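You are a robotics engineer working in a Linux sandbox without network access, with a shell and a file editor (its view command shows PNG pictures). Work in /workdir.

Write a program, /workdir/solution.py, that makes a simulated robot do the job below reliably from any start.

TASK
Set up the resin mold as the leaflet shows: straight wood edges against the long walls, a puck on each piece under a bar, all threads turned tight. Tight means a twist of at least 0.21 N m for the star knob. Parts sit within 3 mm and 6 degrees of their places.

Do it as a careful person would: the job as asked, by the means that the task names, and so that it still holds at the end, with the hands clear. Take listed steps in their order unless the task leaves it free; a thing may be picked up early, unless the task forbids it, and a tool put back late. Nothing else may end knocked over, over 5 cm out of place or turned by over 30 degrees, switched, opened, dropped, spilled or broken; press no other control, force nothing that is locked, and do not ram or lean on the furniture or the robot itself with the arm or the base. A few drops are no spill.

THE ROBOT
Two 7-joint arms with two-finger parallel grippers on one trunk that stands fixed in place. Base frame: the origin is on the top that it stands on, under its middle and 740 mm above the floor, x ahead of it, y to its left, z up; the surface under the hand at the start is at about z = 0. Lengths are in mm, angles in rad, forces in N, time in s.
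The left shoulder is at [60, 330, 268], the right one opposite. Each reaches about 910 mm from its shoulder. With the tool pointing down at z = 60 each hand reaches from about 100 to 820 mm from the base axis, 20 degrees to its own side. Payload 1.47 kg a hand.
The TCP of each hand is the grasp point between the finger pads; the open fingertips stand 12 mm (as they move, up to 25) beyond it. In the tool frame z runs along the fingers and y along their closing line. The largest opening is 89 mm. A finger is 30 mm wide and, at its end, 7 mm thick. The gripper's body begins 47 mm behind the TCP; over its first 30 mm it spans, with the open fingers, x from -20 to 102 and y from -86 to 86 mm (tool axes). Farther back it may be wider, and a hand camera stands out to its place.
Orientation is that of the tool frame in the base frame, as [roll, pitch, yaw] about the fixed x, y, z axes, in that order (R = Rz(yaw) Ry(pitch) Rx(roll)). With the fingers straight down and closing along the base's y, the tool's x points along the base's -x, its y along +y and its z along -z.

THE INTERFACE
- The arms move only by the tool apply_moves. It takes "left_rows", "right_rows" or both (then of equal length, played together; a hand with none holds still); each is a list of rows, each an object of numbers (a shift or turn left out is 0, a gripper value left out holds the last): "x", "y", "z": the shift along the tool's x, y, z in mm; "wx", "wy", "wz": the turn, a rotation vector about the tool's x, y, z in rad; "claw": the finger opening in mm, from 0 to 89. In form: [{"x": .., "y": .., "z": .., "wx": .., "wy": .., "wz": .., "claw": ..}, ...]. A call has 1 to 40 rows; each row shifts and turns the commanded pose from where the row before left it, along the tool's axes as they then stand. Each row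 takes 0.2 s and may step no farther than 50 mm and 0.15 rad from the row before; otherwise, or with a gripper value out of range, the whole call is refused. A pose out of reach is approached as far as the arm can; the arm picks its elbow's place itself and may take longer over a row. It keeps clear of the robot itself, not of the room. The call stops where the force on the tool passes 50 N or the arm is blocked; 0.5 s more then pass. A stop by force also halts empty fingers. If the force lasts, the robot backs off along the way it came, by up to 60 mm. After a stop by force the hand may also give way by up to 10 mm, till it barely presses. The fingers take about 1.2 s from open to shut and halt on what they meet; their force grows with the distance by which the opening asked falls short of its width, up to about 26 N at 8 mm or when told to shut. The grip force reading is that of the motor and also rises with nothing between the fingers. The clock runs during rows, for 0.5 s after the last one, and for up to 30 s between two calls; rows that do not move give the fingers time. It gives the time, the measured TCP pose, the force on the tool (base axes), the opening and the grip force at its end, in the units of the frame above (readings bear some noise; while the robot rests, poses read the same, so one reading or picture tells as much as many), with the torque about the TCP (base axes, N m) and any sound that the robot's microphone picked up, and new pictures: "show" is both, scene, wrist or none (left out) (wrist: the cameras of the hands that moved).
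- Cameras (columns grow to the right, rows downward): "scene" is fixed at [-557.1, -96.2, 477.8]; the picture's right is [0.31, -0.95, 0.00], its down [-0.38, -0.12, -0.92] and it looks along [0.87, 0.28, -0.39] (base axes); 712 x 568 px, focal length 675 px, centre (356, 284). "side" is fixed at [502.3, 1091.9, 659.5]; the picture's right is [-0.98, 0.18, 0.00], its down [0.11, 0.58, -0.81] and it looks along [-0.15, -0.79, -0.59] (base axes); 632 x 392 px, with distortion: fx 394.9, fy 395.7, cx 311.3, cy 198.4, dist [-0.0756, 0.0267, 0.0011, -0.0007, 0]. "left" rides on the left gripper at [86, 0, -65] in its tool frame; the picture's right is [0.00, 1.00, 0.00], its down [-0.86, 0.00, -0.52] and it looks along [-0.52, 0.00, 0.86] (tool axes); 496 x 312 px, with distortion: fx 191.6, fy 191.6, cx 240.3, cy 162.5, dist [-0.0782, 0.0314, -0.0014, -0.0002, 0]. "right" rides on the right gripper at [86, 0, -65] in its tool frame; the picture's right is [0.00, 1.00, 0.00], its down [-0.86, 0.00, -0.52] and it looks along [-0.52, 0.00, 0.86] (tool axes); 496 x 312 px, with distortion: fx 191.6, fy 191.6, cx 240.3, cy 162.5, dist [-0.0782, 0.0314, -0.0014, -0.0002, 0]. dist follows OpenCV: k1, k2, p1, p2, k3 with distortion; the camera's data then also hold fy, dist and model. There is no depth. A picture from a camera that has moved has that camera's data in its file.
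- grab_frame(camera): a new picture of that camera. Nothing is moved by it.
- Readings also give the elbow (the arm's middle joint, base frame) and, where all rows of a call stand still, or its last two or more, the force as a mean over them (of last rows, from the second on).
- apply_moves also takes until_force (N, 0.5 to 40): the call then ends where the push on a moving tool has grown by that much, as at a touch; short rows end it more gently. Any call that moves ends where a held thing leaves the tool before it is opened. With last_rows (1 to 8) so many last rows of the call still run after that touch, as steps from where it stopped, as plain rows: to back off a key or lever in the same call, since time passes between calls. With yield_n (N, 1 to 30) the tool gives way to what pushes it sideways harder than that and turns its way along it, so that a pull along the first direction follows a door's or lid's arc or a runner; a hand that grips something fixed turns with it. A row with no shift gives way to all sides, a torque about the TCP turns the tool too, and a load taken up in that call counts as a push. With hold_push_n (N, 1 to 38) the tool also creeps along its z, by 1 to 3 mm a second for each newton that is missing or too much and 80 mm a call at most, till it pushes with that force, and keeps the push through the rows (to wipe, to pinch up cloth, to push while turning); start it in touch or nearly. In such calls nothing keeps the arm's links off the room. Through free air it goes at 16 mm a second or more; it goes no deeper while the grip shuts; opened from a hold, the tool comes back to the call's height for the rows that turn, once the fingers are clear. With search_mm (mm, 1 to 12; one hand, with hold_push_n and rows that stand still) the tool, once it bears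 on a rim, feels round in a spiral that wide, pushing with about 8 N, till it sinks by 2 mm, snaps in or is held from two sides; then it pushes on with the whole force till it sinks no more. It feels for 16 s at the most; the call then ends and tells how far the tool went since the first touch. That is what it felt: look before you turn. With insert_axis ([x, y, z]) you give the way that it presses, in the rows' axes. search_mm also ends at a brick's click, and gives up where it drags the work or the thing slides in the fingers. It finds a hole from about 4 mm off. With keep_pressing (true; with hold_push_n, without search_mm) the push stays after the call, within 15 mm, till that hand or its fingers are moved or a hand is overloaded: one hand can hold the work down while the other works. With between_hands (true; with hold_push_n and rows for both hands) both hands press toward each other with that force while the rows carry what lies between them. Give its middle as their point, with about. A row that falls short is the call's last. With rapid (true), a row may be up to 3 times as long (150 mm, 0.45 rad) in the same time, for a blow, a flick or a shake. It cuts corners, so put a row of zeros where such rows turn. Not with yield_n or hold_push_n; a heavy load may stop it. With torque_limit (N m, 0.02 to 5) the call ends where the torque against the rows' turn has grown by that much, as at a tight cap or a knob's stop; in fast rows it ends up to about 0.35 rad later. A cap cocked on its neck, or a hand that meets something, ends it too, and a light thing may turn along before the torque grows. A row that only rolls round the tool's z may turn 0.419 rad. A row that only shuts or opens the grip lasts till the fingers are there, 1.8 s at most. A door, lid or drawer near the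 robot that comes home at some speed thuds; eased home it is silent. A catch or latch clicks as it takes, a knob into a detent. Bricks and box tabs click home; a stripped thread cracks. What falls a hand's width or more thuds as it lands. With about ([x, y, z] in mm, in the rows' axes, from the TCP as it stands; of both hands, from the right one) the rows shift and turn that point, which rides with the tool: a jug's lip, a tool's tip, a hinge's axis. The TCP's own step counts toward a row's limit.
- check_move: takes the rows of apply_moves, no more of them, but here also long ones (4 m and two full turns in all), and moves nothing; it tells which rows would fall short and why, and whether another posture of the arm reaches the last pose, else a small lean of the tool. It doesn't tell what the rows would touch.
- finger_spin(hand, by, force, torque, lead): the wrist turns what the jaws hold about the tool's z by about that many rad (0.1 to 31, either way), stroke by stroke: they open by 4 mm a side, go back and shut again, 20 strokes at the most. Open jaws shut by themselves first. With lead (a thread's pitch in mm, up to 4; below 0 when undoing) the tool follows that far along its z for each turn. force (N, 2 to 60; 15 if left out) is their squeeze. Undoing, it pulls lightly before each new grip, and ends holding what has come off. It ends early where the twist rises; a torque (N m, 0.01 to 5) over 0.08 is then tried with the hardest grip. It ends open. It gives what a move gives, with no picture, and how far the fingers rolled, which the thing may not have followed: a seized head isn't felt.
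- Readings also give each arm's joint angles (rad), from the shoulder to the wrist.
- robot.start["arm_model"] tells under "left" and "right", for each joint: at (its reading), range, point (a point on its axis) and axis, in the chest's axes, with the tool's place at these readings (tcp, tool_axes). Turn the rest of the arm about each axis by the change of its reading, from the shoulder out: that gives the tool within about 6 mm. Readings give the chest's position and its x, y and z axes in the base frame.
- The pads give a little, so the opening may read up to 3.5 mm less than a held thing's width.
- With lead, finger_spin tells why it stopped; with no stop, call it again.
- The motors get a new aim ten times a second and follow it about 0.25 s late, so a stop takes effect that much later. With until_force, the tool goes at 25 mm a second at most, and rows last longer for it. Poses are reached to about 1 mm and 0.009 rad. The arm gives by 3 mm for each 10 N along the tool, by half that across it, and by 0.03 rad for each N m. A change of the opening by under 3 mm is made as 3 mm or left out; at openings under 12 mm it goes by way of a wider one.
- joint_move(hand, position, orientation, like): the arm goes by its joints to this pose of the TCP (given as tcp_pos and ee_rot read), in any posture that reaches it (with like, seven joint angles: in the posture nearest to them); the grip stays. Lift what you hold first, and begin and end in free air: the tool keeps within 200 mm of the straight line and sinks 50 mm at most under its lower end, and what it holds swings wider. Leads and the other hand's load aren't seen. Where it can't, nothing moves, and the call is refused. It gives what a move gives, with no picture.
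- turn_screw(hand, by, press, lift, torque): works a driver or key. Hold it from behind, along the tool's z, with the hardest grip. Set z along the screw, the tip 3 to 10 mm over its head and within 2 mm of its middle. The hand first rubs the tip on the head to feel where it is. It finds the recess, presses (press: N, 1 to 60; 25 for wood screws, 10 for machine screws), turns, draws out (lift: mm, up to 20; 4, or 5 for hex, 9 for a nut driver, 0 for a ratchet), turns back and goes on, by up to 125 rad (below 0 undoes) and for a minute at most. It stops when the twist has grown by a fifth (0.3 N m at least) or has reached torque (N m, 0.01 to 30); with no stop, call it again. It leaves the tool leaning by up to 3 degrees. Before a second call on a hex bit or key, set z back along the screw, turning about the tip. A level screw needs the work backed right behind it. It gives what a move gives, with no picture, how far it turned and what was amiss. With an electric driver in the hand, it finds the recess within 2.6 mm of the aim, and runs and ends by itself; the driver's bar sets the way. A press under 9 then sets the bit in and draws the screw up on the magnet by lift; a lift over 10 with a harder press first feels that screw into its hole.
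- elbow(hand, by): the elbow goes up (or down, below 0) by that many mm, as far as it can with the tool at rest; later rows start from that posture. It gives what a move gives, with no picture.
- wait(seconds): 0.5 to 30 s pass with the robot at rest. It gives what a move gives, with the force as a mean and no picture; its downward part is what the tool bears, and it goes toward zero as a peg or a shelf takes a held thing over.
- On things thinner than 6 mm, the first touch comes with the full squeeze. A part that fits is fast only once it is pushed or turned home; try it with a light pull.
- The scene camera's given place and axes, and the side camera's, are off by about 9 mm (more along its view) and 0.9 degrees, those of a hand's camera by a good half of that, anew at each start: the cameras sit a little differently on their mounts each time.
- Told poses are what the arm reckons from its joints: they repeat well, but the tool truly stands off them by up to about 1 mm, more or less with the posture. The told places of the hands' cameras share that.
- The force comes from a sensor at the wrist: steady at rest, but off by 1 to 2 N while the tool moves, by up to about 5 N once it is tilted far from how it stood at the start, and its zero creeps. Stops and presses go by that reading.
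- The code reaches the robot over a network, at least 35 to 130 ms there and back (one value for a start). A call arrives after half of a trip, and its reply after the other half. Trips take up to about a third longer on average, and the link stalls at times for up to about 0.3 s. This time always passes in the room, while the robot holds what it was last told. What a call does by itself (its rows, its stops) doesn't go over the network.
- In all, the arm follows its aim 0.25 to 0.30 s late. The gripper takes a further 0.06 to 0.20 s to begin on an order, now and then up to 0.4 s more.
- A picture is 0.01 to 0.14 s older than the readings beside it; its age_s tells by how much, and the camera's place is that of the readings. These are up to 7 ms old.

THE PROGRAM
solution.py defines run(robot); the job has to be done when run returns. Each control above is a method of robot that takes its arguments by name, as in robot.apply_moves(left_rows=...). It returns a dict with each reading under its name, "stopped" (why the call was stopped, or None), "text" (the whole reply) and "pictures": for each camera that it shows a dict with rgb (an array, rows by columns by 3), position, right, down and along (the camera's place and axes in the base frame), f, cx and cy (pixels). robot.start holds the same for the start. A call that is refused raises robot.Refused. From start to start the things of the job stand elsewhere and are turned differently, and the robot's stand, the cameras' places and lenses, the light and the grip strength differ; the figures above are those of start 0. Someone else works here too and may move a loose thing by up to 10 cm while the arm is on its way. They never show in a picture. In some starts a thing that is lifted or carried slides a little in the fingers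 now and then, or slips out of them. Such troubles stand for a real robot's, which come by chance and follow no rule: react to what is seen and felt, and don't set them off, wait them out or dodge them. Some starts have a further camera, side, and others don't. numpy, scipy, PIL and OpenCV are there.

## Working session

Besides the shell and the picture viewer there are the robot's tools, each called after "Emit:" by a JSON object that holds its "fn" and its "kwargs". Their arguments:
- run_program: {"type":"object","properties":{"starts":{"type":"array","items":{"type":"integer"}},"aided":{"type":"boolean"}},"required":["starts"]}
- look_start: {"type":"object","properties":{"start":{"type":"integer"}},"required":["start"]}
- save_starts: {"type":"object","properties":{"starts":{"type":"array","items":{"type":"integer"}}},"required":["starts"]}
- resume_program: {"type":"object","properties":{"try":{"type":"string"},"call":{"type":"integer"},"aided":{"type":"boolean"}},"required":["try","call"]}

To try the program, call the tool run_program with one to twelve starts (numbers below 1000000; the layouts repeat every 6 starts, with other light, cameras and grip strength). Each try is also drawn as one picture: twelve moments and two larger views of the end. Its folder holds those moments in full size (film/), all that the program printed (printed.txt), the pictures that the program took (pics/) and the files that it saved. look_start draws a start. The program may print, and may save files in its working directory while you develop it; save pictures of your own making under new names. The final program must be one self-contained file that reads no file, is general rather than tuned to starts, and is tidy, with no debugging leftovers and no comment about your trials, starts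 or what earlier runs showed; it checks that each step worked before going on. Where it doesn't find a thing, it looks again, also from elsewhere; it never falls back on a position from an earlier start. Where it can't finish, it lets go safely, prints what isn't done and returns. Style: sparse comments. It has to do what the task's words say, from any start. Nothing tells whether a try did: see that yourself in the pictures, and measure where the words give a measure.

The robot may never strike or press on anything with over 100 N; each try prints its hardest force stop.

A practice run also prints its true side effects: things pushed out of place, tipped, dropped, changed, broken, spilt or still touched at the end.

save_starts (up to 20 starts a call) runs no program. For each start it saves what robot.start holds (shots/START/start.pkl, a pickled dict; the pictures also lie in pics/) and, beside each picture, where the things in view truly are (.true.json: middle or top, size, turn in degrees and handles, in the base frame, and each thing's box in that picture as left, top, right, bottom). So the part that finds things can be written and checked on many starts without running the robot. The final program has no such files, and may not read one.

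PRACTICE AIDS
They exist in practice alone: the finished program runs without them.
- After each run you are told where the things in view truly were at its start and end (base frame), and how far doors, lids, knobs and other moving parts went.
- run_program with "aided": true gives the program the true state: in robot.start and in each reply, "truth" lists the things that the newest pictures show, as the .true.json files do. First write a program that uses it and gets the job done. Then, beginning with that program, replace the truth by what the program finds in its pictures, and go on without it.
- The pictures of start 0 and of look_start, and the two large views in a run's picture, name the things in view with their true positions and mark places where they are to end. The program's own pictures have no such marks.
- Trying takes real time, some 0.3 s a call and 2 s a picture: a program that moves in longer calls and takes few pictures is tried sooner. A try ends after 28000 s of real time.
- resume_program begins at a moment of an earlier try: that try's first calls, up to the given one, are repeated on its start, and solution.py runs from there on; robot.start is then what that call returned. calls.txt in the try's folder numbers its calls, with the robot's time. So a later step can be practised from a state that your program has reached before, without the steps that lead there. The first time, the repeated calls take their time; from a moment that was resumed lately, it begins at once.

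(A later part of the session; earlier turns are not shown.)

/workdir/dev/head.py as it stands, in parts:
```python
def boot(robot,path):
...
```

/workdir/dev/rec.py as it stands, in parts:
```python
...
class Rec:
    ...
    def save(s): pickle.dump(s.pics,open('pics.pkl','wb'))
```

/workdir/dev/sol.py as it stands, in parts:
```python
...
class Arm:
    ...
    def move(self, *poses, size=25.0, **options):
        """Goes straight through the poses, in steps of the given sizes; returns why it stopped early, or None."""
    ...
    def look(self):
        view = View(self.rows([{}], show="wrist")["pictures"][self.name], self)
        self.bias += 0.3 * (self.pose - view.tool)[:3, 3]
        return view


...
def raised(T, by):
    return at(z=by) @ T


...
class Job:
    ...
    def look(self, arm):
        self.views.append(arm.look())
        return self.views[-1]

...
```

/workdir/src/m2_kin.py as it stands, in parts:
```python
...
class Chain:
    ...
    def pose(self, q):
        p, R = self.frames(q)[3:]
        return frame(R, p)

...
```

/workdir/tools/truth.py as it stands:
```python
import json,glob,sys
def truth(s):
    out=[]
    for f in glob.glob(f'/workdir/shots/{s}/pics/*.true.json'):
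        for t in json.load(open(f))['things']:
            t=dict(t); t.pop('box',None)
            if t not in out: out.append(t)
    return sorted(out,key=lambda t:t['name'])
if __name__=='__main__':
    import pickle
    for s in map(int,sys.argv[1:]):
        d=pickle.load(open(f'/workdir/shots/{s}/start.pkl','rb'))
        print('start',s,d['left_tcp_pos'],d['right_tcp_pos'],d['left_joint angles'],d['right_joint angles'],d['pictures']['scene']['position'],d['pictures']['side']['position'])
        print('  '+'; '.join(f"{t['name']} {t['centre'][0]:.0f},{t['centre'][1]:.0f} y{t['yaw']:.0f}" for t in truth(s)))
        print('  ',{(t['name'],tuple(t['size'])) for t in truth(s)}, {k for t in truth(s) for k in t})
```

```bash
cd /workdir; cat src/m6_job.py
```

```text
# ---------------------------------------------------------------- grasps

HOVER = 105.0  # height of a carried part's underside, and of empty fingertips
WOOD_GAP = 18.0  # room for a finger between a wall and a piece of wood

# Per kind: offset of the best grip, heights of the fingertips above its underside, greatest tilt for fitting it.
GRIPS = {LONG: (0, (18, 27), 0.3), CROSS: (0, (18, 27), 0.3), WALNUT: (10, (11,), 0.3), MAPLE: (-10, (11,), 0.3),
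         PUCK: (0, (3.5,), 0.6), BAR: (0, (2,), 0.3), KNOB: (0, (6,), 0)}


class Grasp:
    """A tool pose in a part's frame."""

    def __init__(self, kind, offset, flip, tilt, low, play):
        middle, lows, most_tilt = GRIPS[kind]
        y = kind.points[abs(kind.points[:, 0] - middle - offset) < 15, 1]
        self.width, self.opening = np.ptp(y), np.ptp(y) + 2 * play
        tips = (middle + offset, (y.max() + y.min()) / 2, low + 15 * np.sin(tilt))
        self.pose = tool_pose(tips, flip, tilt) @ at(z=-reach_of_tips(self.width))
        self.fits = tilt <= most_tilt and abs(offset) <= 0.26 * kind.half[0]
        self.cost = 4 * abs(offset) / kind.half[0] + 4 * tilt + (low != lows[0]) + (6 - play) / 3


def grasps(kind):
    offsets = np.array([0, -0.125, 0.125, -0.25, 0.25, -0.45, 0.45]) * kind.half[0] if kind.ways else [0]
    if kind in (WALNUT, MAPLE):
        offsets = np.r_[offsets[:3], np.array([-34, -20, 20, 34]) - GRIPS[kind][0]]
    options = itertools.product(offsets, (0, np.pi)[:1 + (kind.ways == 1)], (0, 0.26, 0.52, 0.75), GRIPS[kind][1], (6, 3))
    return sorted((Grasp(kind, *option) for option in options), key=lambda g: g.cost)


def raised(T, by):
    return at(z=by) @ T


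class Stop:
    """Where a hand takes or leaves a part: the part's pose and the arm's postures from above it down to it."""

    def __init__(self, cost, pose, track, thing):
        self.cost, self.pose, self.track, self.thing = cost, pose, track, thing


def cheapest(stops):
    return min(filter(None, stops), key=lambda s: s.cost, default=None)


# ---------------------------------------------------------------- the job

class Job:
    def __init__(self, robot):
        self.robot = robot
        self.arms = [Arm(robot, name) for name in ("left", "right")]
        self.world = World([arm.chain.shoulder for arm in self.arms])
        for arm, other in zip(self.arms, self.arms[::-1]):
            arm.world, arm.other = self.world, other
        self.active = self.arms[0]
        self.views = []
        self.ways_in = {}
        self.grasps = {kind: grasps(kind) for kind in GRIPS}

    # Getting about

    def make_room(self, arm, postures):
        """Parks the other arm if it is near the way through these postures."""
        other = arm.other
        way = np.concatenate([np.linspace(a, b, 5) for a, b in zip([arm.q, *postures[:-1]], postures)])
        Q = np.r_[other.q[None], other.parks()]
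        outside = np.maximum(0, -self.world.lookup(self.world.inset, other.chain.frames(Q)[3], -200))
        needed = arm.apart(np.array(postures), Q)
        cost = (crowding(arm.apart(way, Q) / 3) + 2 * crowding(needed) + outside / 100
                + 0.3 * norm(Q - other.q) + (crowding(other.gap(Q, True)) + 1) * (np.arange(len(Q)) > 0))
        for i in [i for i in np.argsort(cost) if needed[i] > 10][:4]:
            if i == 0 or other.route(Q[i]):
                return i and other.travel(Q[i])
        raise Trouble(f"the {other.name} arm cannot make room")

    def go(self, arm, goal, later=()):
        self.make_room(arm, [goal, *later])
        arm.travel(goal)
        self.active = arm

    def visit(self, options, parking=True):
        """Brings a hand to the cheapest of the (cost, arm, pose) options that it can reach."""
        best = None
        for cost, arm, T in sorted(options, key=lambda o: o[0]):
            if best and cost > best[0] - 0.5:
                break
            found = arm.station([T], other=not parking) if arm.hand_gap(T, arm.opening) > 25 else None
            if found and arm.gap(found[1], True, not parking)[0] > 20 and (not best or cost + found[0] < best[0]):
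                best = cost + found[0], arm, found[1][0]
        if best is None:
            raise Trouble("there is no free pose to look from")
        if parking:
            self.go(best[1], best[2])
        else:
            best[1].travel(best[2])
        return best[1]

    # Looking

    def look(self, arm):
        self.views.append(arm.look())
        return self.views[-1]

    def look_at(self, point, distance=280, arms=None, heading=None):
        options = []
        for arm, yaw, tilt, far in itertools.product(
                arms or self.arms, np.arange(12) * np.pi / 6, (0.5, 0.25, 0, -0.25), (1, 1.3)):
            R = tool_pose((0, 0, 0), yaw, tilt)
            camera = R @ CAMERA
            T = frame(R[:3, :3], np.r_[point[:2], 10] - camera[:3, 3] - far * distance * camera[:3, 2])
            aside = 0 if heading is None else 3 * (1 - np.cos(yaw - heading))
            options.append((4 * (0.5 - tilt) + 4 * (far - 1) + aside + (arm is not self.active), arm, T))
        return self.look(self.visit(options))

    def look_around(self, headings, spot):
        """Pictures from above everything, over table that has been seen."""
        for yaw, arm in itertools.product(headings, self.arms):
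            self.world.map_table(self.views)
            side = np.sign(arm.chain.shoulder[1])
            places = grid((200, -80), (500, 400), 40).reshape(-1, 2)
            try:
                self.visit([(norm(p - spot) / 40, arm, tool_pose((p[0], side * p[1], 330), -side * yaw))
                            for p in places], parking=False)
            except Trouble:
                continue
            self.look(arm)

    def survey(self):
        world = self.world
        for arm in self.arms:
            self.views.append(View(self.robot.start["pictures"][arm.name], arm))
            arm.claw(OPEN)
            if arm.pose[2, 3] < 325:
                arm.glide(raised(arm.pose, 330 - arm.pose[2, 3]))
        for spot in ((320, 160), (440, 80), (240, 280)):
            self.look_around(np.radians([150, 60, -30, -120]), spot)
            found = detect(self.views, BASE, ((-100, -900), (1000, 900)), lambda P: P[..., 2] < 0)
            if found and found[0][0] > 1.2:
                world.base = calibrate(self.views, found[0][1], self.arms)[0]
                world.leaflet = find_leaflet(self.views, world.base)
                if world.leaflet is not None:
                    break
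        else:
            raise Trouble("the base or the leaflet was not found")
        if world.base[:2, 1] @ world.leaflet[:2, 1] < 0:
            world.base = world.base @ at(yaw=np.pi)
        self.update_parts()
        for arm in self.arms:
            for k, distance in enumerate((215, 260, 215, 260)):
                try:
                    self.look_at(world.base[:3, 3], distance, [arm], yaw_of(world.base) + k * np.pi / 2)
                except Trouble:
                    continue
        world.base = calibrate(self.views, world.base, self.arms)[0]
        self.take_stock()

    def update_parts(self):
        """Keeps the parts that are certain, and seeks the others in the pictures at hand."""
        world = self.world
        world.parts = [p for p in world.parts if p.sure]
        if world.surveying:
            world.map_table(self.views)
        inside = world.cells[world.inset > 0]
        hints = []
        for kind, slots in STEPS:
            missing = len(slots) - sum(p.kind is kind for p in world.parts)
            for score, T in detect(self.views, kind, (inside.min(0), inside.max(0)), world.taken) if missing else ():
                if missing and score > 0.9 and world.taken(apply(T, lifted(kind.inside, 1))).mean() < 0.15:
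                    world.parts.append(self.settle(kind, T))
                    missing -= 1
                elif missing:
                    hints.append(T[:2, 3])
        if world.surveying:
            world.map_clutter(self.views)
        return hints

    def settle(self, kind, T):
        """A detection refined in its best pictures."""
        def quality(view):
            return view.closeness(T[:2, 3]) * np.prod(shares(view, kind, T)[:2])

        views = sorted(self.views, key=quality)[-3:]
        T = right_way_round(views, kind, T)
        part = Part(kind, fit_pose(views, kind, T, [3, 3, 0, 0, 0, 0.04 * bool(kind.ways)], (3, 2, 2))[0])
        part.sure = quality(views[-1]) > 0.4
        return part

    def take_stock(self, near=None):
        """Looks until every part has been seen from close by."""
        world, tried = self.world, []
        total = sum(len(slots) for _, slots in STEPS)
        for _ in range(30):
            hints = self.update_parts()
            spots = [p.pose[:2, 3] for p in world.parts if not p.sure]
            if len(world.parts) < total:
                cells = world.cells[::12, ::12][world.inset[::12, ::12] > 40]
                cells = cells[np.min([norm(cells - s[:2]) for s in world.shoulders], 0) < 850]
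                spots += hints + sorted(cells, key=lambda c: norm(c - (world.base[:2, 3] if near is None else near)))
            spots = [s for s in spots if all(norm(s - t) > 110 for t in tried)]
            if not spots:
                break
            group = [p.pose[:2, 3] for p in world.parts if not p.sure and norm(p.pose[:2, 3] - spots[0]) < 200]
            tried.append((spots[0] + np.mean(group + spots[:1], 0)) / 2)
            try:
                self.look_at(tried[-1])
            except Trouble:
                continue
        for part in world.parts:
            part.sure = True
        world.surveying = False

    # Planning

    def stop(self, arm, grasp, pose, opening, thing, skip, extra=()):
        """Plans the way down to a part's pose; extra tool poses must be reached afterwards."""
        T = pose @ grasp.pose
        if norm(T[:2, 3] - arm.chain.shoulder[:2]) > 950 or not len(arm.chain.postures(T, 40)):
            return None
        rise = HOVER - pose[2, 3]
        gap = min(arm.hand_gap(raised(T, h), opening, skip) for h in np.r_[0, 10, np.linspace(20, rise, 5)])
        if gap < 1 or arm.hand_gap(raised(T, rise), OPEN, skip) < 3:
            return None
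        found = arm.station([raised(T, rise), T, *extra])
        if not found:
            return None
        cost, track = found
        apart = arm.apart(track[::2], arm.other.parks()).max(initial=0) if self.crowds(arm, T) else 99
        return Stop(cost + max(0, 5 - gap) / 2 + crowding(apart), pose, track, thing) if apart > 15 else None

    def crowds(self, arm, T):
        return norm(T[:2, 3] - arm.other.chain.shoulder[:2]) < 330

    def take_stop(self, arm, grasp, parts):
        return cheapest(self.stop(arm, grasp, p.pose @ turn, grasp.opening, p, (p,))
                        for p in parts for turn in p.kind.turns())

    def leave_stop(self, arm, grasp, kind, slots):
        """The best way to one of the slots; remembered until something moves."""
        if (arm, grasp) not in self.ways_in:
            stops = []
            for slot, turn in itertools.product(slots, kind.turns()):
                pose, extra = self.world.base @ slot, ()
                if kind in (WALNUT, MAPLE):
                    extra = push_poses(pose, kind, grasp.pose)
                    pose = pose @ at(y=WOOD_GAP)
                stops.append(self.stop(arm, grasp, pose @ turn, grasp.width + 5, slot, (), extra))
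            self.ways_in[arm, grasp] = cheapest(stops)
        return self.ways_in[arm, grasp]

    def direct_plan(self, kind, parts, slots):
        """The cheapest way for one hand to take one of the parts straight to one of the slots."""
        best = None
        for grasp, arm in itertools.product(self.grasps[kind], self.arms):
            if best and grasp.cost > best[0] - 4:
                break
            leave = grasp.fits and self.leave_stop(arm, grasp, kind, slots)
            take = leave and self.take_stop(arm, grasp, parts)
            if take:
                cost = grasp.cost + take.cost + leave.cost + (arm is not self.active)
                if not best or cost < best[0]:
                    best = cost, arm, grasp, take, leave
        return best and best[1:]

    def free_spots(self, part):
        """Poses on bare table with room for the hand all round, the handiest first."""
        world, kind = self.world, part.kind
        cells = world.cells[::3, ::3][world.inset[::3, ::3] > 50]
        reach = np.array([norm(cells - s[:2]) for s in world.shoulders])
        cost = norm(cells - part.pose[:2, 3]) / 300 + (np.maximum(0, abs(reach - 470) - 170).sum(0)) / 150
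        ground = lifted(world.cells, 5)
        room = np.minimum(world.distance(ground, (part,)), world.inset)
        spots = []
        for yaw in np.arange(0, 2 * np.pi, np.pi / 6) if kind.ways else [0]:
            outline = lifted(rim(rectangle(*2 * kind.half), 12)[0], 0) @ rz(yaw).T
            least = world.lookup(room, lifted(cells, 0)[:, None] + outline, 0).min(1)
            turn = 0.3 * (1 - np.cos(yaw - yaw_of(part.pose)))
            spots += [(c + turn + max(0, 60 - g) / 30, at(*p, 0, yaw)) for c, g, p in zip(cost, least, cells) if g > 28]
        return [T for _, T in sorted(spots, key=lambda s: s[0])]

    def fetch_plan(self, kind, parts, slots):
        """A way to move one of the parts to a spot from which it can go straight to a slot."""
        spots = {}
        takes = [(grasp, arm, self.take_stop(arm, grasp, [part]))
                 for grasp, arm, part in itertools.product(self.grasps[kind], self.arms, parts)]
        for grasp, arm, take in sorted((t for t in takes if t[2]), key=lambda t: t[0].cost + t[2].cost)[:12]:
            part = take.thing
            if part not in spots:
                spots[part] = self.free_spots(part)
            tested = []
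            for spot in spots[part][:600]:
                if len(tested) == 4:
                    break
                if any(norm(between(spot, T) * [1, 1, 1, 0, 0, 60]) < 70 for T in tested):
                    continue
                leave = cheapest(self.stop(arm, grasp, spot @ turn, grasp.opening, None, (part,)) for turn in kind.turns())
                if leave:
                    tested.append(spot)
                    was, part.pose = part.pose, spot
                    onward = not slots or self.direct_plan(kind, [part], slots)
                    part.pose = was
                    if onward:
                        return arm, grasp, take, leave
        return None

    # Handling

    def confirm(self, part, view, turn):
        """Measures a loose part anew; anything unexpected is trouble."""
        kind = part.kind
        seen, coloured, bare = shares(view, kind, part.pose)
        T, spread, count = fit_pose([view], kind, part.pose, [3, 3, 0, 0, 0, 0.04 * bool(kind.ways)], (8, 4, 2, 2))
        if shares(view, kind, T)[1] < 0.7 or count < 10:
            part.sure = False
            raise Trouble(f"the {kind.name} is not where it was")
        if not kind.ways:
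            T = at(*T[:3, 3], yaw_of(part.pose))
        part.pose = T
        return T @ turn

    def take(self, arm, grasp, stop, later):
        part = stop.thing
        turn = inv(part.pose) @ stop.pose
        self.go(arm, stop.track[0], [*stop.track[1:], *later])
        if arm.opening < OPEN - 4:
            arm.claw(OPEN)
        view = self.look(arm)
        T = self.confirm(part, view, turn) @ grasp.pose
        if right_way_round([view], part.kind, part.pose) is not part.pose:
            part.pose = part.pose @ at(yaw=np.pi)
            raise Trouble(f"the {part.kind.name} lies the other way round")
        arm.claw(grasp.opening)
        arm.glide(raised(T, 50), raised(T, 36))
        T = self.confirm(part, self.look(arm), turn) @ grasp.pose
        if arm.hand_gap(T, grasp.opening, (part,)) < 0:
            raise Trouble(f"there is no room for the fingers beside the {part.kind.name}")
        if arm.move(raised(T, 28), T, size=4, until_force=6):
            part.sure = False
            raise Trouble(f"the fingers met something beside the {part.kind.name}")
        arm.claw(0)
        if not -4.5 < arm.opening - grasp.width < 2.5:
            part.sure = False
            raise Trouble(f"the {part.kind.name} was not gripped")
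        part.pose = part.pose @ turn
        arm.held, arm.in_hand = part, inv(grasp.pose)
        arm.glide(raised(T, 10), raised(T, HOVER), size=(5, 25))

    def measure_held(self, arm, view):
        kind = arm.held.kind
        sigma = [3, 0.5, 2.5, 0.004, 0.05, 0.008] if kind.ways else [3, 0.5, 2, 0, 0, 0]
        T, spread, count = fit_pose([view], kind, view.tool @ arm.in_hand, sigma, (12, 6, 3, 2))
        print("   held", (between(view.tool @ arm.in_hand, T) * [1, 1, 1, 1e3, 1e3, 1e3]).round(2), spread[:3].round(2), count)
        arm.in_hand = inv(view.tool) @ T

    def measure_mold(self, view):
        """Refits the base with what stands on it, and returns its pose in this picture."""
        world = self.world
        walls = [p for p in world.parts if p.kind is LONG and p.slot is not None]
        poses = [np.eye(4)] + [inv(world.base) @ p.pose for p in walls]
        x, spread, count = robust_fit(lambda y: [(view, view.pose, world.base @ twist(y) @ T) for T in poses], 6,
                                      [BASE] + [LONG] * len(walls), [1, 1, 0.6, 0.001, 0.001, 0.01], (6, 3, 2), True)
        print("   base", (x * [1, 1, 1, 1e3, 1e3, 1e3]).round(2), spread[:3].round(2), count)
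        self.world.move_base(world.base @ at(x[0], x[1], 0, x[5]))

    def leave(self, arm, grasp, stop):
        world, part, slot = self.world, arm.held, stop.thing
        kind = part.kind
        on_base = inv(world.base) @ stop.pose
        self.go(arm, stop.track[0], stop.track[1:])
        entry = 0 if slot is None else ENTRY[kind] - stop.pose[2, 3]
        seat = 14 if kind is KNOB and slot is not None else 0
        for attempt, nudge in enumerate([(0, 0), (0, 0), *circle(1.3, 6), *circle(2.4, 8)]):
            view = self.look(arm)
            self.measure_held(arm, view)
            if slot is not None:
                self.measure_mold(view)
            goal = stop.pose if slot is None else world.base @ on_base
            T = goal @ at(*nudge) @ inv(arm.in_hand)
            print("   off", (between(raised(T, arm.pose[2, 3] - T[2, 3]), arm.pose) * [1, 1, 1, 1e3, 1e3, 1e3]).round(2))
            arm.move(raised(T, entry + 10), raised(T, entry + 4), size=(5, 2), until_force=6)
            if attempt and self.lower(arm, raised(T, seat)):
                break
            if attempt:
                arm.glide(raised(arm.aim, T[2, 3] + entry + 12 - arm.aim[2, 3]), size=8)
        else:
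            raise Trouble(f"the {kind.name} did not go in")
        if seat:
            self.tighten(arm)
        else:
            arm.claw(grasp.width + 5)
        part.pose, part.slot, arm.held = goal, slot, None
        if kind in (WALNUT, MAPLE) and slot is not None:
            self.push_home(arm, part, grasp)
        arm.glide(raised(arm.aim, 10), raised(arm.aim, HOVER - goal[2, 3]), size=(5, 25))
        view = self.look(arm)
        if slot is not None:
            part.slot = None
            self.measure_mold(view)
            part.slot = slot
        T, spread, count = fit_pose([view], kind, part.pose, [2, 2, 0, 0, 0, 0.03 * bool(kind.ways)], (6, 3, 2))
        print("   left at", (between(part.pose if slot is None else world.base @ slot, T) * [1, 1, 1, 1e3, 1e3, 1e3]).round(2), count)
        part.pose = T if kind is LONG or slot is None else world.base @ slot

    def lower(self, arm, T):
        """Goes down as long as a light push gets it further; tells whether it got to about T."""
        for force in (5, 8, 10):
            drop = arm.aim[2, 3] - T[2, 3]
            marks = [max(drop - 8, 6), 6, -6] if drop > 6 else [-6]
            arm.move(*[raised(arm.aim, h - drop) for h in marks], size=(1.2, 4, 1.5)[-len(marks):], until_force=force)
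            left = arm.pose[2, 3] - T[2, 3]
            print("   left", left.round(1), arm.force)
            if left < 2 or left > drop - 0.6 or (left < 10 and force > 5):
                break
        return left < 10

    def push_home(self, arm, part, grasp):
        """One finger pushes the wood against its wall; the other one stays outside the mold."""
        goal = self.world.base @ part.slot
        above, beside, home = push_poses(goal, part.kind, grasp.pose)
        arm.glide(raised(arm.aim, 10), raised(arm.aim, 66), size=(5, 25))
        arm.claw(OPEN)
        arm.glide(above)
        if arm.move(beside, size=4, until_force=6):
            raise Trouble(f"a finger met something beside the {part.kind.name}")
        print("   push", arm.move(home, size=1.5, until_force=4), between(home, arm.pose).round(2), arm.force)
        arm.glide(at(*goal[:3, 1] * 3) @ arm.aim)
        part.pose = goal

    def tighten(self, arm):
        for _ in range(6):
            reply = arm.read(self.robot.finger_spin(hand=arm.name, by=31, force=15, torque=0.3, lead=1.0))
            print("   spin", arm.pose[:3, 3].round(1), reply["stopped"], reply["text"][:300])
            if reply["stopped"]:
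                break

    def advance(self, kind, slots):
        """Moves one part of the kind onward."""
        parts = [p for p in self.world.parts if p.kind is kind and p.slot is None]
        self.ways_in = {}
        plan = self.direct_plan(kind, parts, slots)
        if not plan and any(self.ways_in.values()):
            plan = self.fetch_plan(kind, parts, slots)
        if not plan:
            raise Trouble(f"no hand can take a {kind.name}")
        arm, grasp, take, leave = plan
        print(kind.name, arm.name, take.pose[:2, 3].round(), "->", leave.pose[:2, 3].round(), "slot" if leave.thing is not None else "spot",
              round(grasp.cost, 1), round(take.cost, 1), round(leave.cost, 1))
        self.take(arm, grasp, take, leave.track[[0, -1]])
        self.leave(arm, grasp, leave)

    def open_slots(self, slots):
        return [s for s in slots if not any(p.slot is s for p in self.world.parts)]


ENTRY = {LONG: STUD_TOP, CROSS: 55, WALNUT: 55, MAPLE: 55, PUCK: 55, BAR: STUD_TOP, KNOB: STUD_TOP}


def push_poses(goal, kind, grip):
    """Tool poses that bring one open finger down behind a piece of wood and push it to the goal."""
    R = frame(grip[:3, :3])
    top = kind.outline[:, 1].max()
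    tips = [(GRIPS[kind][0], top - OPEN / 2 + dy, z + 15 * abs(grip[2, 0]))
            for dy, z in ((WOOD_GAP + 3, 78), (WOOD_GAP + 3, 13), (-0.5, 13))]
    return [goal @ at(*p) @ R @ at(z=-reach_of_tips(OPEN)) for p in tips]
```

```bash
cd /workdir; cat dev/x_run.py dev/head.py dev/rec.py dev/state.py tools/build.py tools/pics.py dev/data.py; sed -n 150,175p runs/017_start3/trace.txt | cut -c1-330; tail -30 runs/017_start3/printed.txt | cut -c1-200
```

```text
def run(robot):
    import sys; sys.path.insert(0,'/workdir/dev')
    from rec import Rec
    import state
    resumed=robot.start['time_s']>0
    robot=Rec(robot); np.set_printoptions(precision=3,suppress=True,linewidth=200)
    try:
        if resumed:
            robot.job=job=state.load(globals(),robot,open('/workdir/dev/resume.txt').read().strip())
            for a in job.arms: a.bias=getattr(a,'bias',np.zeros(3)); a.read(robot.start)
        else:
            robot.job=job=Job(robot); job.survey()
            print([(p.kind.name,*p.pose[:2,3].round().tolist()) for p in job.world.parts],[a.mount.round(3) for a in job.arms])
        for kind,slots in STEPS:
            while job.open_slots(slots):
                state.dump(job,globals(),f'state{robot.n}.pkl'); print('@',robot.n,len(robot.pics),end=' ')
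                job.advance(kind,job.open_slots(slots))
    except Trouble as e: print('TROUBLE',e,robot.n)
    finally: robot.save()
def boot(robot,path):
    import sys; sys.path.insert(0,'/workdir/dev')
    from rec import Rec
    import state
    np.set_printoptions(precision=2,suppress=True,linewidth=200)
    robot=Rec(robot); job=state.load(globals(),robot,'/workdir/runs/'+path)
    for a in job.arms: a.read(robot.start)
    return robot,job
import pickle, time, traceback
class Rec:
    """Dev wrapper: logs calls, keeps pictures."""
    def __init__(s, robot):
        s._r=robot; s.Refused=robot.Refused; s.start=dict(robot.start); s.log=[]; s.pics=[]; s.w={}; s.n=0
        if 'arm_model' not in s.start: s.start['arm_model']=pickle.load(open('/workdir/shots/0/start.pkl','rb'))['arm_model']
        s.t=s.start['time_s']; s.note(s.start); s.f=open('trace.txt','w')
    job=None
    def ctx(s):
        j=s.job
        if j is None: return None
        return dict(mount={a.name:a.mount.copy() for a in j.arms},green={a.name:a.green.copy() for a in j.arms},held={a.name:a.held and (a.held.kind.name,a.in_hand.copy()) for a in j.arms},
                    base=j.world.base,parts=[(p.kind.name,p.pose.copy(),p.slot) for p in j.world.parts],call=s.n+1,stack=[f.name for f in traceback.extract_stack()[-10:-4]])
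    def note(s,r):
        s.t=r.get('time_s',s.t)
        for h in ('left','right'):
            if h+'_gripper_width' in r: s.w[h]=r[h+'_gripper_width']
            if h in (r.get('pictures') or {}): s.pics.append((h,r['pictures'][h],s.w.get(h,89),s.t,s.ctx()))
        if r.get('truth'): s.truth=r['truth']
    def __getattr__(s,name):
        def call(**k):
            t=time.time(); r=getattr(s._r,name)(**k); s.note(r); s.n+=1; s.last=r
            h=k.get('hand') or k.get('camera') or ('left' if 'left_rows' in k else 'right' if 'right_rows' in k else '')
            opt={a:(len(b) if 'rows' in a and isinstance(b,list) else b) for a,b in k.items() if a not in('hand','position','orientation','like','camera')}
            line=f"{s.n} t={s.t:.1f} {name} {h} {opt} real={time.time()-t:.1f}"
            if h and h+'_tcp_pos' in r: line+=f" p={r[h+'_tcp_pos']} F={r[h+'_wrist_force']} T={r[h+'_torque']} w={r[h+'_gripper_width']} g={r[h+'_finger_force']} q={[round(v,2) for v in r[h+'_joint angles']]}"
            if 'like' in k: line+=f" like={[round(v,2) for v in k['like']]}"
            if r.get('stopped'): line+=f" STOP {r['stopped']}"
            if 'leant' in r.get('text','') or name in('finger_spin',) or 'search_mm' in k or 'sound' in r.get('text','') or 'heard' in r.get('text',''): line+=' TEXT '+' | '.join(l for l in r['text'].splitlines() if not l.startswith(('left_','right_','chest','time_s')))
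            print(line,file=s.f,flush=True)
            return r
        return call
    def save(s): pickle.dump(s.pics,open('pics.pkl','wb'))
import pickle
def table(G,robot):
    t={k:v for k,v in G.items() if (isinstance(v,type) and v.__module__==G['__name__']) or type(v).__name__=='Kind'}
    t['robot']=robot
    for i,(k,slots) in enumerate(G['STEPS']):
        for j,s in enumerate(slots): t[f's{i}{j}']=s
    return t
def dump(job,G,path):
    ids={id(v):k for k,v in table(G,job.robot).items()}
    class P(pickle.Pickler):
        def persistent_id(s,o): return ids.get(id(o))
    views,job.views=job.views,[]
    with open(path,'wb') as f: P(f).dump(job)
    job.views=views
def load(G,robot,path):
    t=table(G,robot)
    class U(pickle.Unpickler):
        def persistent_load(s,k): return t[k]
    return U(open(path,'rb')).load()
import glob,sys
# build.py [extra files appended]; writes solution.py and dev/sol.py (library without extras)
src=''.join(open(f).read() for f in sorted(glob.glob('/workdir/src/m*.py')))
open('/workdir/dev/sol.py','w').write(src)
open('/workdir/solution.py','w').write(src+''.join('\n\n'+open(f).read() for f in sys.argv[1:]))
print(src.count('\n'),'lines')
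import sys,pickle,cv2,numpy as np
# pics.py run cols scale idx... -> view/a.png
run,cols,sc=sys.argv[1],int(sys.argv[2]),float(sys.argv[3])
import glob
P=pickle.load(open(glob.glob(f'/workdir/runs/{run}*/pics.pkl')[0],'rb'))
idx=[]
for a in sys.argv[4:]: idx+=list(range(len(P))[slice(*[int(x) if x else None for x in a.split(':')])]) if ':' in a else [int(a)%len(P)]
ims=[]
for i in idx:
    im=cv2.resize(np.uint8(P[i][1]['rgb']),None,fx=sc,fy=sc,interpolation=cv2.INTER_CUBIC if sc>1 else cv2.INTER_AREA); cv2.putText(im,f'{i} {P[i][0]} t{P[i][3]:.0f}',(4,14),0,.45,(255,255,0),1); ims.append(im)
ims+=[0*ims[0]]*(-len(ims)%cols)
cv2.imwrite('/workdir/view/a.png',np.vstack([np.hstack(ims[i:i+cols]) for i in range(0,len(ims),cols)])[...,::-1])
from fake import *
class A:
    def __init__(s,n): s.name=n; s.mount=np.zeros(6); s.green=np.array([115.,140,112]); s.opening=89
def load(run):
    arms={h:A(h) for h in ('left','right')}; V=[]
    for h,p,w,t,tr in pickle.load(open(f'/workdir/runs/{run}/pics.pkl','rb')):
        if isinstance(tr,dict): arms[h].mount=tr['mount'][h].copy(); arms[h].green=tr['green'][h]
        arms[h].opening=w; V.append(View(p,arms[h])); V[-1].ctx=tr; V[-1].t=t; V[-1].green=arms[h].green
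    return V,list(arms.values())
RUNS=['010_start%d'%s for s in (12,33,9,10,32,49)]
def lay(run): return true_parts(truth(int(run.split('start')[1])%6))
np.set_printoptions(precision=3,suppress=True,linewidth=170)
def drawmap(W,V=None,extra=(),k=.5,lo=(-300,-800),hi=(1150,850)):
    c=grid(lo,hi,1/k); P=lifted(c,1.); im=np.zeros(c.shape[:2]+(3,),np.uint8)
    im[W.lookup(W.inset,P,-1)>0]=(60,60,60); im[W.lookup(np.float32(W.bare),P,0)>.5]=(90,150,90)
    if W.clutter is not None:
        h=W.lookup(np.float32((W.clutter<0).sum(2)),P,0); m=h>.3; im[m]=np.c_[np.minimum(255,120+h[m]*8),h[m]*9,h[m]*0]
        im[abs(W.leaflet_distance(P))<2]=(255,255,255); im[abs(c@W.wall[:2]-W.wall[2])<2]=(255,0,255)
    im[abs(W.stand_distance(P))<2]=(200,200,255)
    im=np.ascontiguousarray(im)
    for parts,col in ((extra,(255,255,0)),(W.parts+[Part(BASE,W.base)],(0,255,255))):
        for p in parts: cv2.polylines(im,[np.int32((apply(p.pose,lifted(p.kind.outline,0))[:,:2]-lo)[:,::-1]*k)],True,col)
    return im.transpose(1,0,2)[::-1]
KINDS={k.name:k for k,_ in STEPS}
def overlay(v,items,reach=3,k=2.5,top_only=False):
    im=cv2.resize(np.uint8(v.rgb*(0.6+0.4*v.clear[...,None])),None,fx=k,fy=k,interpolation=cv2.INTER_CUBIC)
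    for kind,T in items:
        for z in (kind.foot,kind.height):
            for u in v.project(apply(T,lifted(kind.points,z))): cv2.circle(im,np.int32((u+.5)*k-.5+.5).tolist(),0,(255,255,0),1)
        P,u,n=edge_matches(v,kind,T,reach,top_only)
        for x in u: cv2.circle(im,np.int32((x+.5)*k-.5+.5).tolist(),1,(255,0,0),-1)
    return im
150 t=320.5 apply_moves right {'right_rows': 21, 'until_force': 8} real=3.8 p=[526.7, -225.2, 96.3] F=[-0.6, -0.3, 0.9] T=[0.02, 0.05, 0.04] w=12.2 g=28.1 q=[0.24, 0.21, -0.03, 2.2, 0.02, 0.73, -0.67] STOP stopped in row 5 (right hand): the force on the tool changed by as much as was asked; the commanded pose now lies on the row
151 t=321.6 apply_moves right {'right_rows': 2} real=2.0 p=[526.1, -224.0, 112.3] F=[0.5, 0.1, -0.9] T=[0.0, 0.07, 0.01] w=12.2 g=27.6 q=[0.25, 0.18, -0.02, 2.19, 0.01, 0.77, -0.66]
152 t=322.5 apply_moves right {'right_rows': 1, 'show': 'wrist'} real=1.2 p=[526.0, -224.1, 112.0] F=[0.3, 0.1, -0.8] T=[0.0, 0.04, 0.01] w=12.2 g=28.4 q=[0.25, 0.18, -0.02, 2.19, 0.01, 0.77, -0.66]
153 t=324.0 apply_moves right {'right_rows': 4, 'until_force': 6} real=1.6 p=[525.2, -225.8, 102.9] F=[0.1, -0.2, -0.2] T=[0.04, 0.02, 0.01] w=12.2 g=28.1 q=[0.24, 0.19, -0.02, 2.2, 0.01, 0.74, -0.67]
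154 t=326.5 apply_moves right {'right_rows': 24, 'until_force': 5} real=3.1 p=[525.9, -226.0, 95.1] F=[-0.3, -0.7, -0.4] T=[0.02, 0.07, 0.04] w=12.2 g=27.8 q=[0.24, 0.21, -0.02, 2.2, 0.01, 0.72, -0.67] STOP stopped in row 9 (right hand): the force on the tool changed by as much as was asked; the commanded pose now lies on the ro
155 t=331.8 apply_moves right {'right_rows': 22, 'until_force': 8} real=11.7 p=[525.7, -225.7, 59.3] F=[0.1, -1.3, 1.9] T=[-0.15, 0.18, -0.02] w=12.2 g=27.4 q=[0.24, 0.29, -0.02, 2.21, 0.02, 0.63, -0.67] STOP stopped in row 22 (right hand): the force on the tool changed by as much as was asked; the commanded pose now lies on the
156 t=333.0 apply_moves right {'right_rows': 2} real=1.9 p=[525.7, -224.7, 59.3] F=[0.3, 0.2, 0.0] T=[-0.02, 0.04, 0.02] w=17.3 g=0.0 q=[0.24, 0.29, -0.02, 2.21, 0.02, 0.63, -0.67]
157 t=335.1 apply_moves right {'right_rows': 7} real=1.5 p=[525.6, -226.0, 149.1] F=[-0.4, 0.4, 0.1] T=[-0.05, -0.05, 0.01] w=17.3 g=0.0 q=[0.24, 0.12, -0.02, 2.15, 0.01, 0.87, -0.67]
158 t=336.0 apply_moves right {'right_rows': 1, 'show': 'wrist'} real=0.9 p=[525.5, -225.8, 149.1] F=[-0.4, 0.3, 0.2] T=[-0.04, -0.06, 0.01] w=17.3 g=0.0 q=[0.24, 0.12, -0.02, 2.14, 0.01, 0.88, -0.67]
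159 t=338.5 joint_move right {} real=1.7 p=[442.2, -478.0, 139.6] F=[0.0, 0.1, 0.5] T=[-0.01, 0.01, 0.02] w=17.3 g=0.0 q=[-0.06, -0.08, -0.31, 2.4, -0.03, 0.82, 0.46] like=[-0.11, -0.08, -0.26, 2.4, -0.03, 0.82, 0.46]
160 t=340.8 apply_moves right {'right_rows': 2} real=1.4 p=[442.3, -478.0, 139.5] F=[0.4, 0.2, 0.6] T=[-0.02, 0.06, 0.01] w=89.0 g=0.1 q=[-0.06, -0.08, -0.31, 2.4, -0.03, 0.82, 0.46]
161 t=341.7 apply_moves right {'right_rows': 1, 'show': 'wrist'} real=0.9 p=[442.3, -478.0, 139.5] F=[0.2, 0.1, 0.6] T=[0.0, 0.03, 0.01] w=89.0 g=0.0 q=[-0.06, -0.08, -0.31, 2.4, -0.03, 0.82, 0.46]
162 t=343.3 apply_moves right {'right_rows': 2} real=1.1 p=[442.3, -478.0, 139.5] F=[0.3, 0.2, 0.6] T=[-0.01, 0.04, 0.01] w=52.8 g=0.1 q=[-0.06, -0.08, -0.31, 2.4, -0.03, 0.82, 0.46]
163 t=344.8 apply_moves right {'right_rows': 4} real=1.1 p=[442.9, -477.3, 71.2] F=[0.1, 0.0, 0.1] T=[0.01, 0.0, 0.02] w=52.8 g=0.0 q=[-0.06, 0.09, -0.31, 2.46, 0.04, 0.61, 0.41]
164 t=345.7 apply_moves right {'right_rows': 1, 'show': 'wrist'} real=1.0 p=[442.9, -477.3, 71.6] F=[0.0, 0.1, 0.3] T=[-0.01, 0.0, 0.02] w=52.8 g=0.1 q=[-0.06, 0.08, -0.31, 2.46, 0.04, 0.61, 0.41]
165 t=348.6 apply_moves right {'right_rows': 11, 'until_force': 6} real=2.1 p=[443.3, -478.4, 35.0] F=[0.1, 0.3, 0.6] T=[-0.04, 0.01, 0.02] w=52.8 g=0.1 q=[-0.07, 0.19, -0.29, 2.46, 0.11, 0.5, 0.36]
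166 t=350.6 apply_moves right {'right_rows': 2} real=2.0 p=[443.2, -478.4, 35.1] F=[-0.1, 0.1, 0.6] T=[-0.02, 0.0, 0.02] w=41.3 g=27.1 q=[-0.07, 0.19, -0.29, 2.46, 0.11, 0.5, 0.35]
167 t=352.9 apply_moves right {'right_rows': 7} real=2.7 p=[442.4, -478.0, 141.5] F=[0.2, -0.1, -0.1] T=[0.02, 0.03, 0.01] w=26.9 g=0.9 q=[-0.06, -0.08, -0.31, 2.4, -0.04, 0.82, 0.46] STOP stopped in row 7 (right hand): the held thing left the tool; the commanded pose is now the measured one
   left at [-0.51 -1.05  0.    0.    0.   -7.81] 91
@ 123 40 cross wall right [271.   4.] -> [ 524. -226.] slot 0.0 1.5 1.5
   held [-1.17  0.21 -1.54 -0.51 14.99  1.9 ] [0.31 0.29 0.5 ] 40
   base [ 0.65 -0.22  1.39 -0.28  0.05  1.06] [0.15 0.12 0.2 ] 239
   off [ -0.74  -1.64  -0.01   1.06 -11.99   0.45]
   held [-0.32  0.   -0.19 -0.    0.5  -0.47] [0.33 0.29 0.51] 39
   base [ 0.08  0.27  1.18 -0.34 -0.05 -0.67] [0.15 0.16 0.22] 183
   off [-0.11 -0.6  -0.    1.06 -1.49  0.23]
   left 36.2 [ 0.2  0.  -0.3]
   left 35.4 [-0.5 -0.2  0.4]
   left 36.1 [-1.5 -2.   1.4]
   held [ 0.38 -0.04  0.12  0.11 -0.65 -0.3 ] [0.3  0.29 0.5 ] 40
   base [ 0.29 -0.65  0.94 -0.17 -0.17 11.93] [0.17 0.16 0.25] 184
   off [-1.13 -0.95 -0.02 -4.14 -2.86  9.46]
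   left 37.0 [-0.2 -0.4  0.8]
   left 36.8 [-0.5 -0.6  1.2]
   held [-0.31 -0.02 -0.1   0.04 -1.8   0.01] [0.33 0.29 0.51] 37
   base [ 0.08 -0.1   0.94 -0.25 -0.13  1.2 ] [0.17 0.16 0.25] 183
   off [0.81 1.14 0.01 3.16 4.97 3.64]
   left 36.9 [-0.8 -0.3  0.1]
   left 36.5 [-0.6 -0.3  0.9]
   held [ 0.27  0.    0.1  -0.01  0.65  0.14] [0.33 0.29 0.51] 39
   base [-0.24  0.01  0.91 -0.27 -0.1  -0.27] [0.17 0.16 0.24] 189
   off [ 1.62 -0.1   0.02 -2.01 -1.7   2.23]
   left 35.4 [-0.3 -0.7 -0.4]
   left -0.4 [ 0.1 -1.3  1.9]
   base [-0.12 -0.13  1.2  -0.24 -0.1  -3.08] [0.19 0.14 0.21] 229
   left at [ 0.48  0.27  0.    0.    0.   -1.82] 91
@ 158 48 walnut piece right [ 431. -466.] -> [ 384. -133.] slot 0.5 1.5 2.5
TROUBLE the right arm did not arrive: stopped in row 7 (right hand): the held thing left the tool; the commanded pose is now the measured one 167
```

```bash
cd /workdir; ls runs/017_start3 runs/017_start3/film; cat runs/017_start3/calls.txt | tail -5; python tools/pics.py 017 2 1.4 46:; cat runs/017_start3/result* 2>/dev/null | head -30
```

```text
runs/017_start3:
calls.txt
film
film.png
pics
pics.pkl
printed.txt
solution.py
state104.pkl
state123.pkl
state158.pkl
state43.pkl
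state61.pkl
state85.pkl
trace.txt

runs/017_start3/film:
00_0s.png
01_19s.png
02_46s.png
03_67s.png
04_99s.png
05_119s.png
06_159s.png
07_188s.png
08_225s.png
09_266s.png
10_314s.png
11_353s.png
163 344.8 s apply_moves
164 345.7 s apply_moves
165 348.6 s apply_moves
166 350.6 s apply_moves
167 352.9 s apply_moves
```

View /workdir/view/a.png

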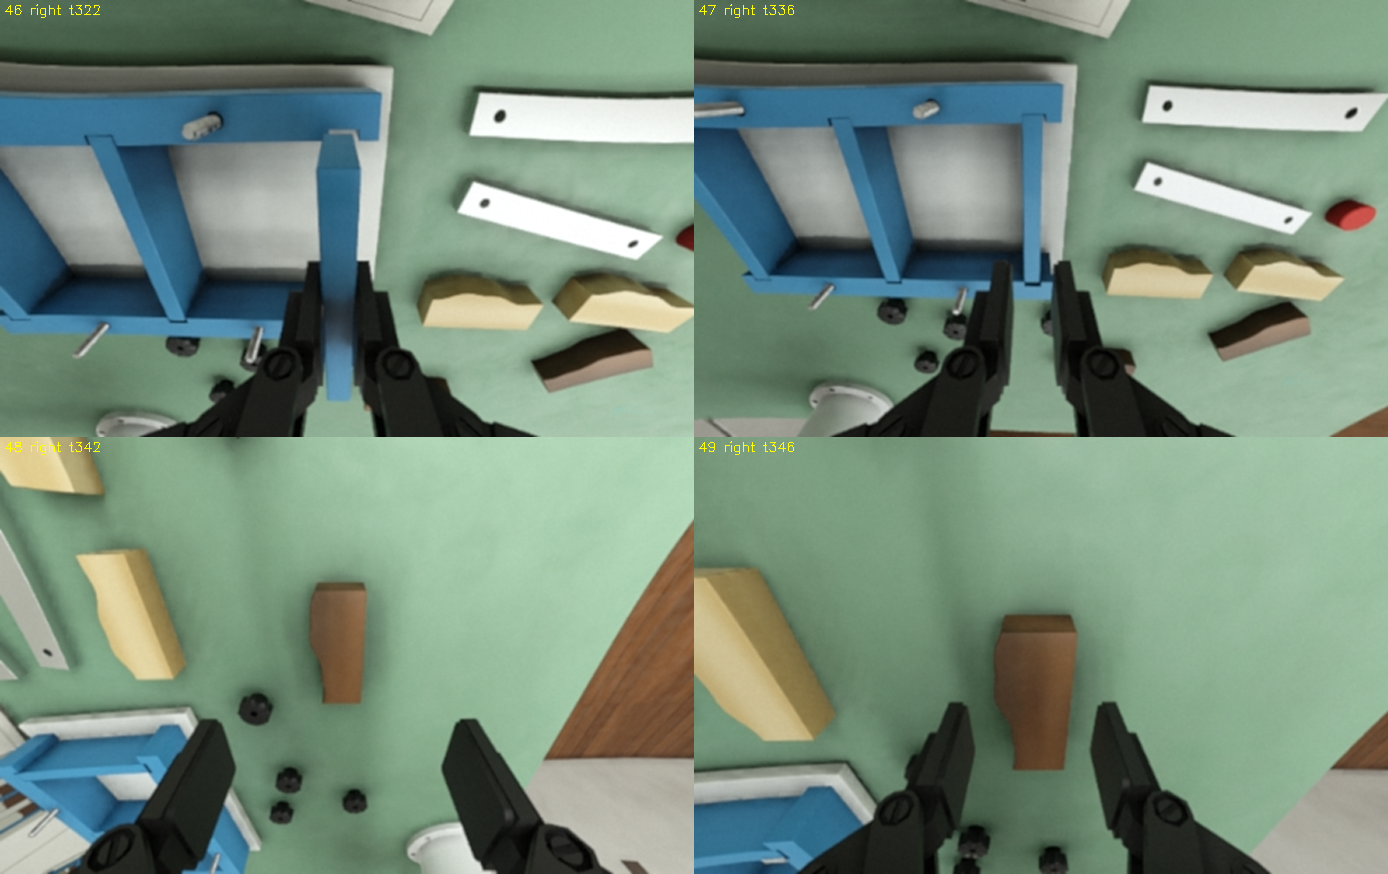

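```bash
cd /workdir; python -c "
from PIL import Image
im=Image.open('runs/017_start3/film/11_353s.png'); print(im.size)
im=Image.open('runs/017_start3/film.png'); print(im.size)
w,h=im.size
im.crop((0,int(h*0.55),w,h)).save('view/a.png')
"; python tools/truth.py 3 | cut -c1-200
```

```text
(640, 400)
(1280, 1000)
start 3 [389.1, -41.3, 335.3] [407.1, -448.5, 279.4] [0.742, 0.061, 0.106, 1.662, -0.007, 1.421, -2.29] [-0.995, -0.454, 0.557, 2.258, 0.244, 1.286, 2.588] [  663.4 -1536.1   534.9] [1320.4 -932.4  88
  clamp bar 647,-344 y35; clamp bar 691,-285 y48; cross wall 271,5 y45; cross wall 267,59 y42; cross wall 159,116 y50; long wall 119,-5 y-50; long wall 159,48 y-49; maple piece 563,-375 y-45; maple pi
   {('cross wall', (12.0, 124.0, 40.0)), ('long wall', (256.0, 20.0, 40.0)), ('maple piece', (98.0, 41.0, 24.0)), ('clamp bar', (24.0, 168.0, 10.0)), ('walnut piece', (98.0, 41.0, 24.0)), ('mold base'
```

View /workdir/view/a.png

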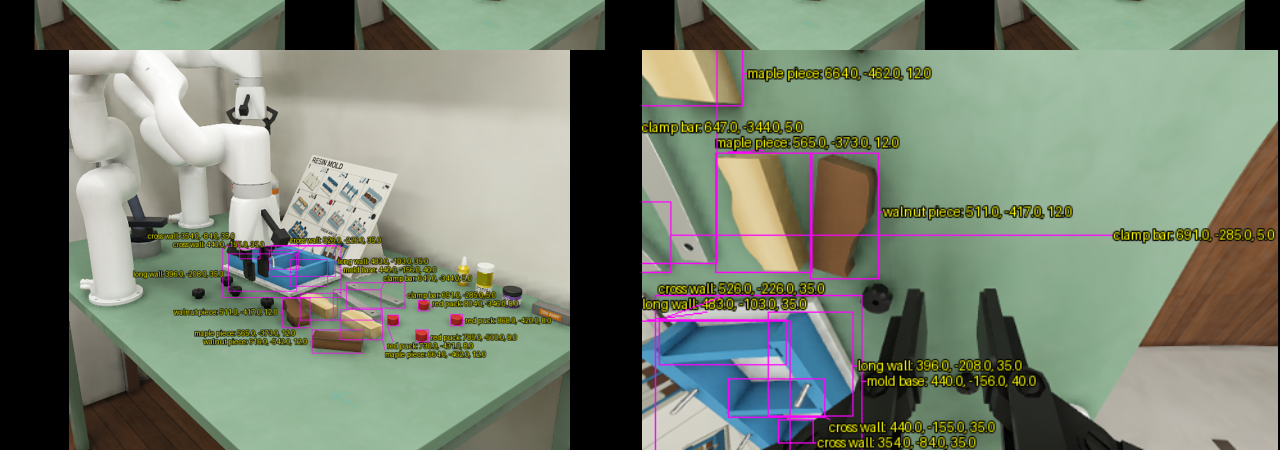

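```bash
cd /workdir; cat > dev/x_lift.py <<'E'
def run(robot):
    robot,job=boot(robot,'017_start3/state158.pkl'); robot.job=job
    arm=job.arms[1]
    try:
        arm.look()
        for i in range(9):
            st=arm.move(raised(arm.aim,12),size=6)
            print(i,arm.pose[:3,3],arm.opening,arm.force,robot.last['right_torque'],st)
            arm.look()
            if st: break
    finally: robot.save()
E
python tools/build.py dev/head.py dev/x_lift.py
```

```text
1373 lines
```

Emit:
{"fn": "resume_program", "kwargs": {"try": "017_start3", "call": 166}}

```text
start 3: the program ran to its end; ended at 364 s after 13 calls; force stops 0; side effects: none; picture: runs/018_start3/film.png
truly, at the start (base frame, mm): mold base middle [440.0, -156.0, 40.0], turned -40.0 degrees; long wall middle [119.0, -5.0, 20.0], turned -50.0 degrees; long wall middle [159.0, 48.0, 20.0], turned -49.0 degrees; cross wall middle [271.0, 5.0, 20.0], turned 45.0 degrees; cross wall middle [267.0, 59.0, 20.0], turned 42.0 degrees; cross wall middle [159.0, 116.0, 20.0], turned 50.0 degrees; walnut piece middle [432.0, -466.0, 12.0], turned -46.0 degrees; red puck middle [804.0, -346.0, 8.0], turned -61.0 degrees; walnut piece middle [616.0, -542.0, 12.0], turned -7.0 degrees; red puck middle [785.0, -500.0, 8.0], turned -17.0 degrees; maple piece middle [563.0, -375.0, 12.0], turned -45.0 degrees; red puck middle [730.0, -431.0, 8.0], turned -10.0 degrees; maple piece middle [664.0, -462.0, 12.0], turned -49.0 degrees; red puck middle [868.0, -420.0, 8.0], turned -33.0 degrees; clamp bar middle [647.0, -344.0, 5.0], turned 35.0 degrees; clamp bar middle [691.0, -285.0, 5.0], turned 48.0 degrees
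truly, at the end (base frame, mm): mold base middle [440.0, -156.0, 40.0], turned -40.0 degrees; long wall middle [396.0, -208.0, 35.0], turned -41.0 degrees; long wall middle [483.0, -103.0, 35.0], turned 140.0 degrees; cross wall middle [526.0, -226.0, 35.0], turned -40.0 degrees; cross wall middle [440.0, -155.0, 35.0], turned -40.0 degrees; cross wall middle [354.0, -84.0, 35.0], turned 140.0 degrees; walnut piece middle [424.0, -481.0, 12.0], turned -41.0 degrees; red puck middle [804.0, -346.0, 8.0], turned -61.0 degrees; walnut piece middle [616.0, -542.0, 12.0], turned -7.0 degrees; red puck middle [785.0, -500.0, 8.0], turned -17.0 degrees; maple piece middle [563.0, -375.0, 12.0], turned -45.0 degrees; red puck middle [730.0, -431.0, 8.0], turned -10.0 degrees; maple piece middle [664.0, -462.0, 12.0], turned -49.0 degrees; red puck middle [868.0, -420.0, 8.0], turned -33.0 degrees; clamp bar middle [647.0, -344.0, 5.0], turned 35.0 degrees; clamp bar middle [691.0, -285.0, 5.0], turned 48.0 degrees
0 [ 442.99 -478.06   47.1 ] 41.3 [ 0.3  0.3 -0.5] [-0.03, 0.04, 0.01] None
1 [ 442.79 -478.63   59.08] 41.3 [ 0.3  0.  -0.7] [0.02, 0.03, 0.02] None
2 [ 442.85 -478.3    70.48] 41.3 [ 0.2  0.  -0.6] [0.01, 0.02, 0.01] None
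3 [ 442.49 -478.68   83.04] 41.3 [ 0.   0.  -0.3] [0.0, -0.01, 0.01] None
4 [ 442.64 -478.47   94.56] 41.3 [ 0.5  0.  -0.4] [0.01, 0.07, 0.01] None
5 [ 443.43 -478.93  106.54] 26.9 [0.5 0.3 0.4] [-0.04, 0.07, 0.02] stopped in row 2 (right hand): the held thing left the tool; the commanded pose is now the measured one
```

```bash
cd /workdir; cat runs/018_start3/trace.txt | cut -c1-260 | tail -4; python tools/pics.py 018 3 0.9 1:
```

```text
10 t=360.7 apply_moves right {'right_rows': 2} real=1.3 p=[442.6, -478.0, 95.0] F=[0.5, 0.0, -0.4] T=[0.01, 0.07, 0.01] w=41.3 g=26.9 q=[-0.06, 0.02, -0.31, 2.44, 0.01, 0.68, 0.43]
11 t=361.6 apply_moves right {'right_rows': 1, 'show': 'wrist'} real=1.2 p=[442.6, -478.0, 94.8] F=[0.5, -0.1, -0.5] T=[0.01, 0.06, 0.01] w=41.3 g=27.4 q=[-0.06, 0.02, -0.31, 2.44, 0.01, 0.68, 0.43]
12 t=362.9 apply_moves right {'right_rows': 2} real=1.3 p=[443.4, -478.4, 107.1] F=[0.5, 0.3, 0.4] T=[-0.04, 0.07, 0.02] w=26.9 g=0.8 q=[-0.06, -0.0, -0.31, 2.43, -0.0, 0.72, 0.44] STOP stopped in row 2 (right hand): the held thing left the tool; the commanded
13 t=364.1 apply_moves right {'right_rows': 1, 'show': 'wrist'} real=1.1 p=[443.2, -478.3, 107.0] F=[0.3, 0.2, 0.1] T=[-0.02, 0.05, 0.01] w=0.0 g=20.7 q=[-0.06, -0.0, -0.31, 2.43, -0.0, 0.72, 0.44]
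```

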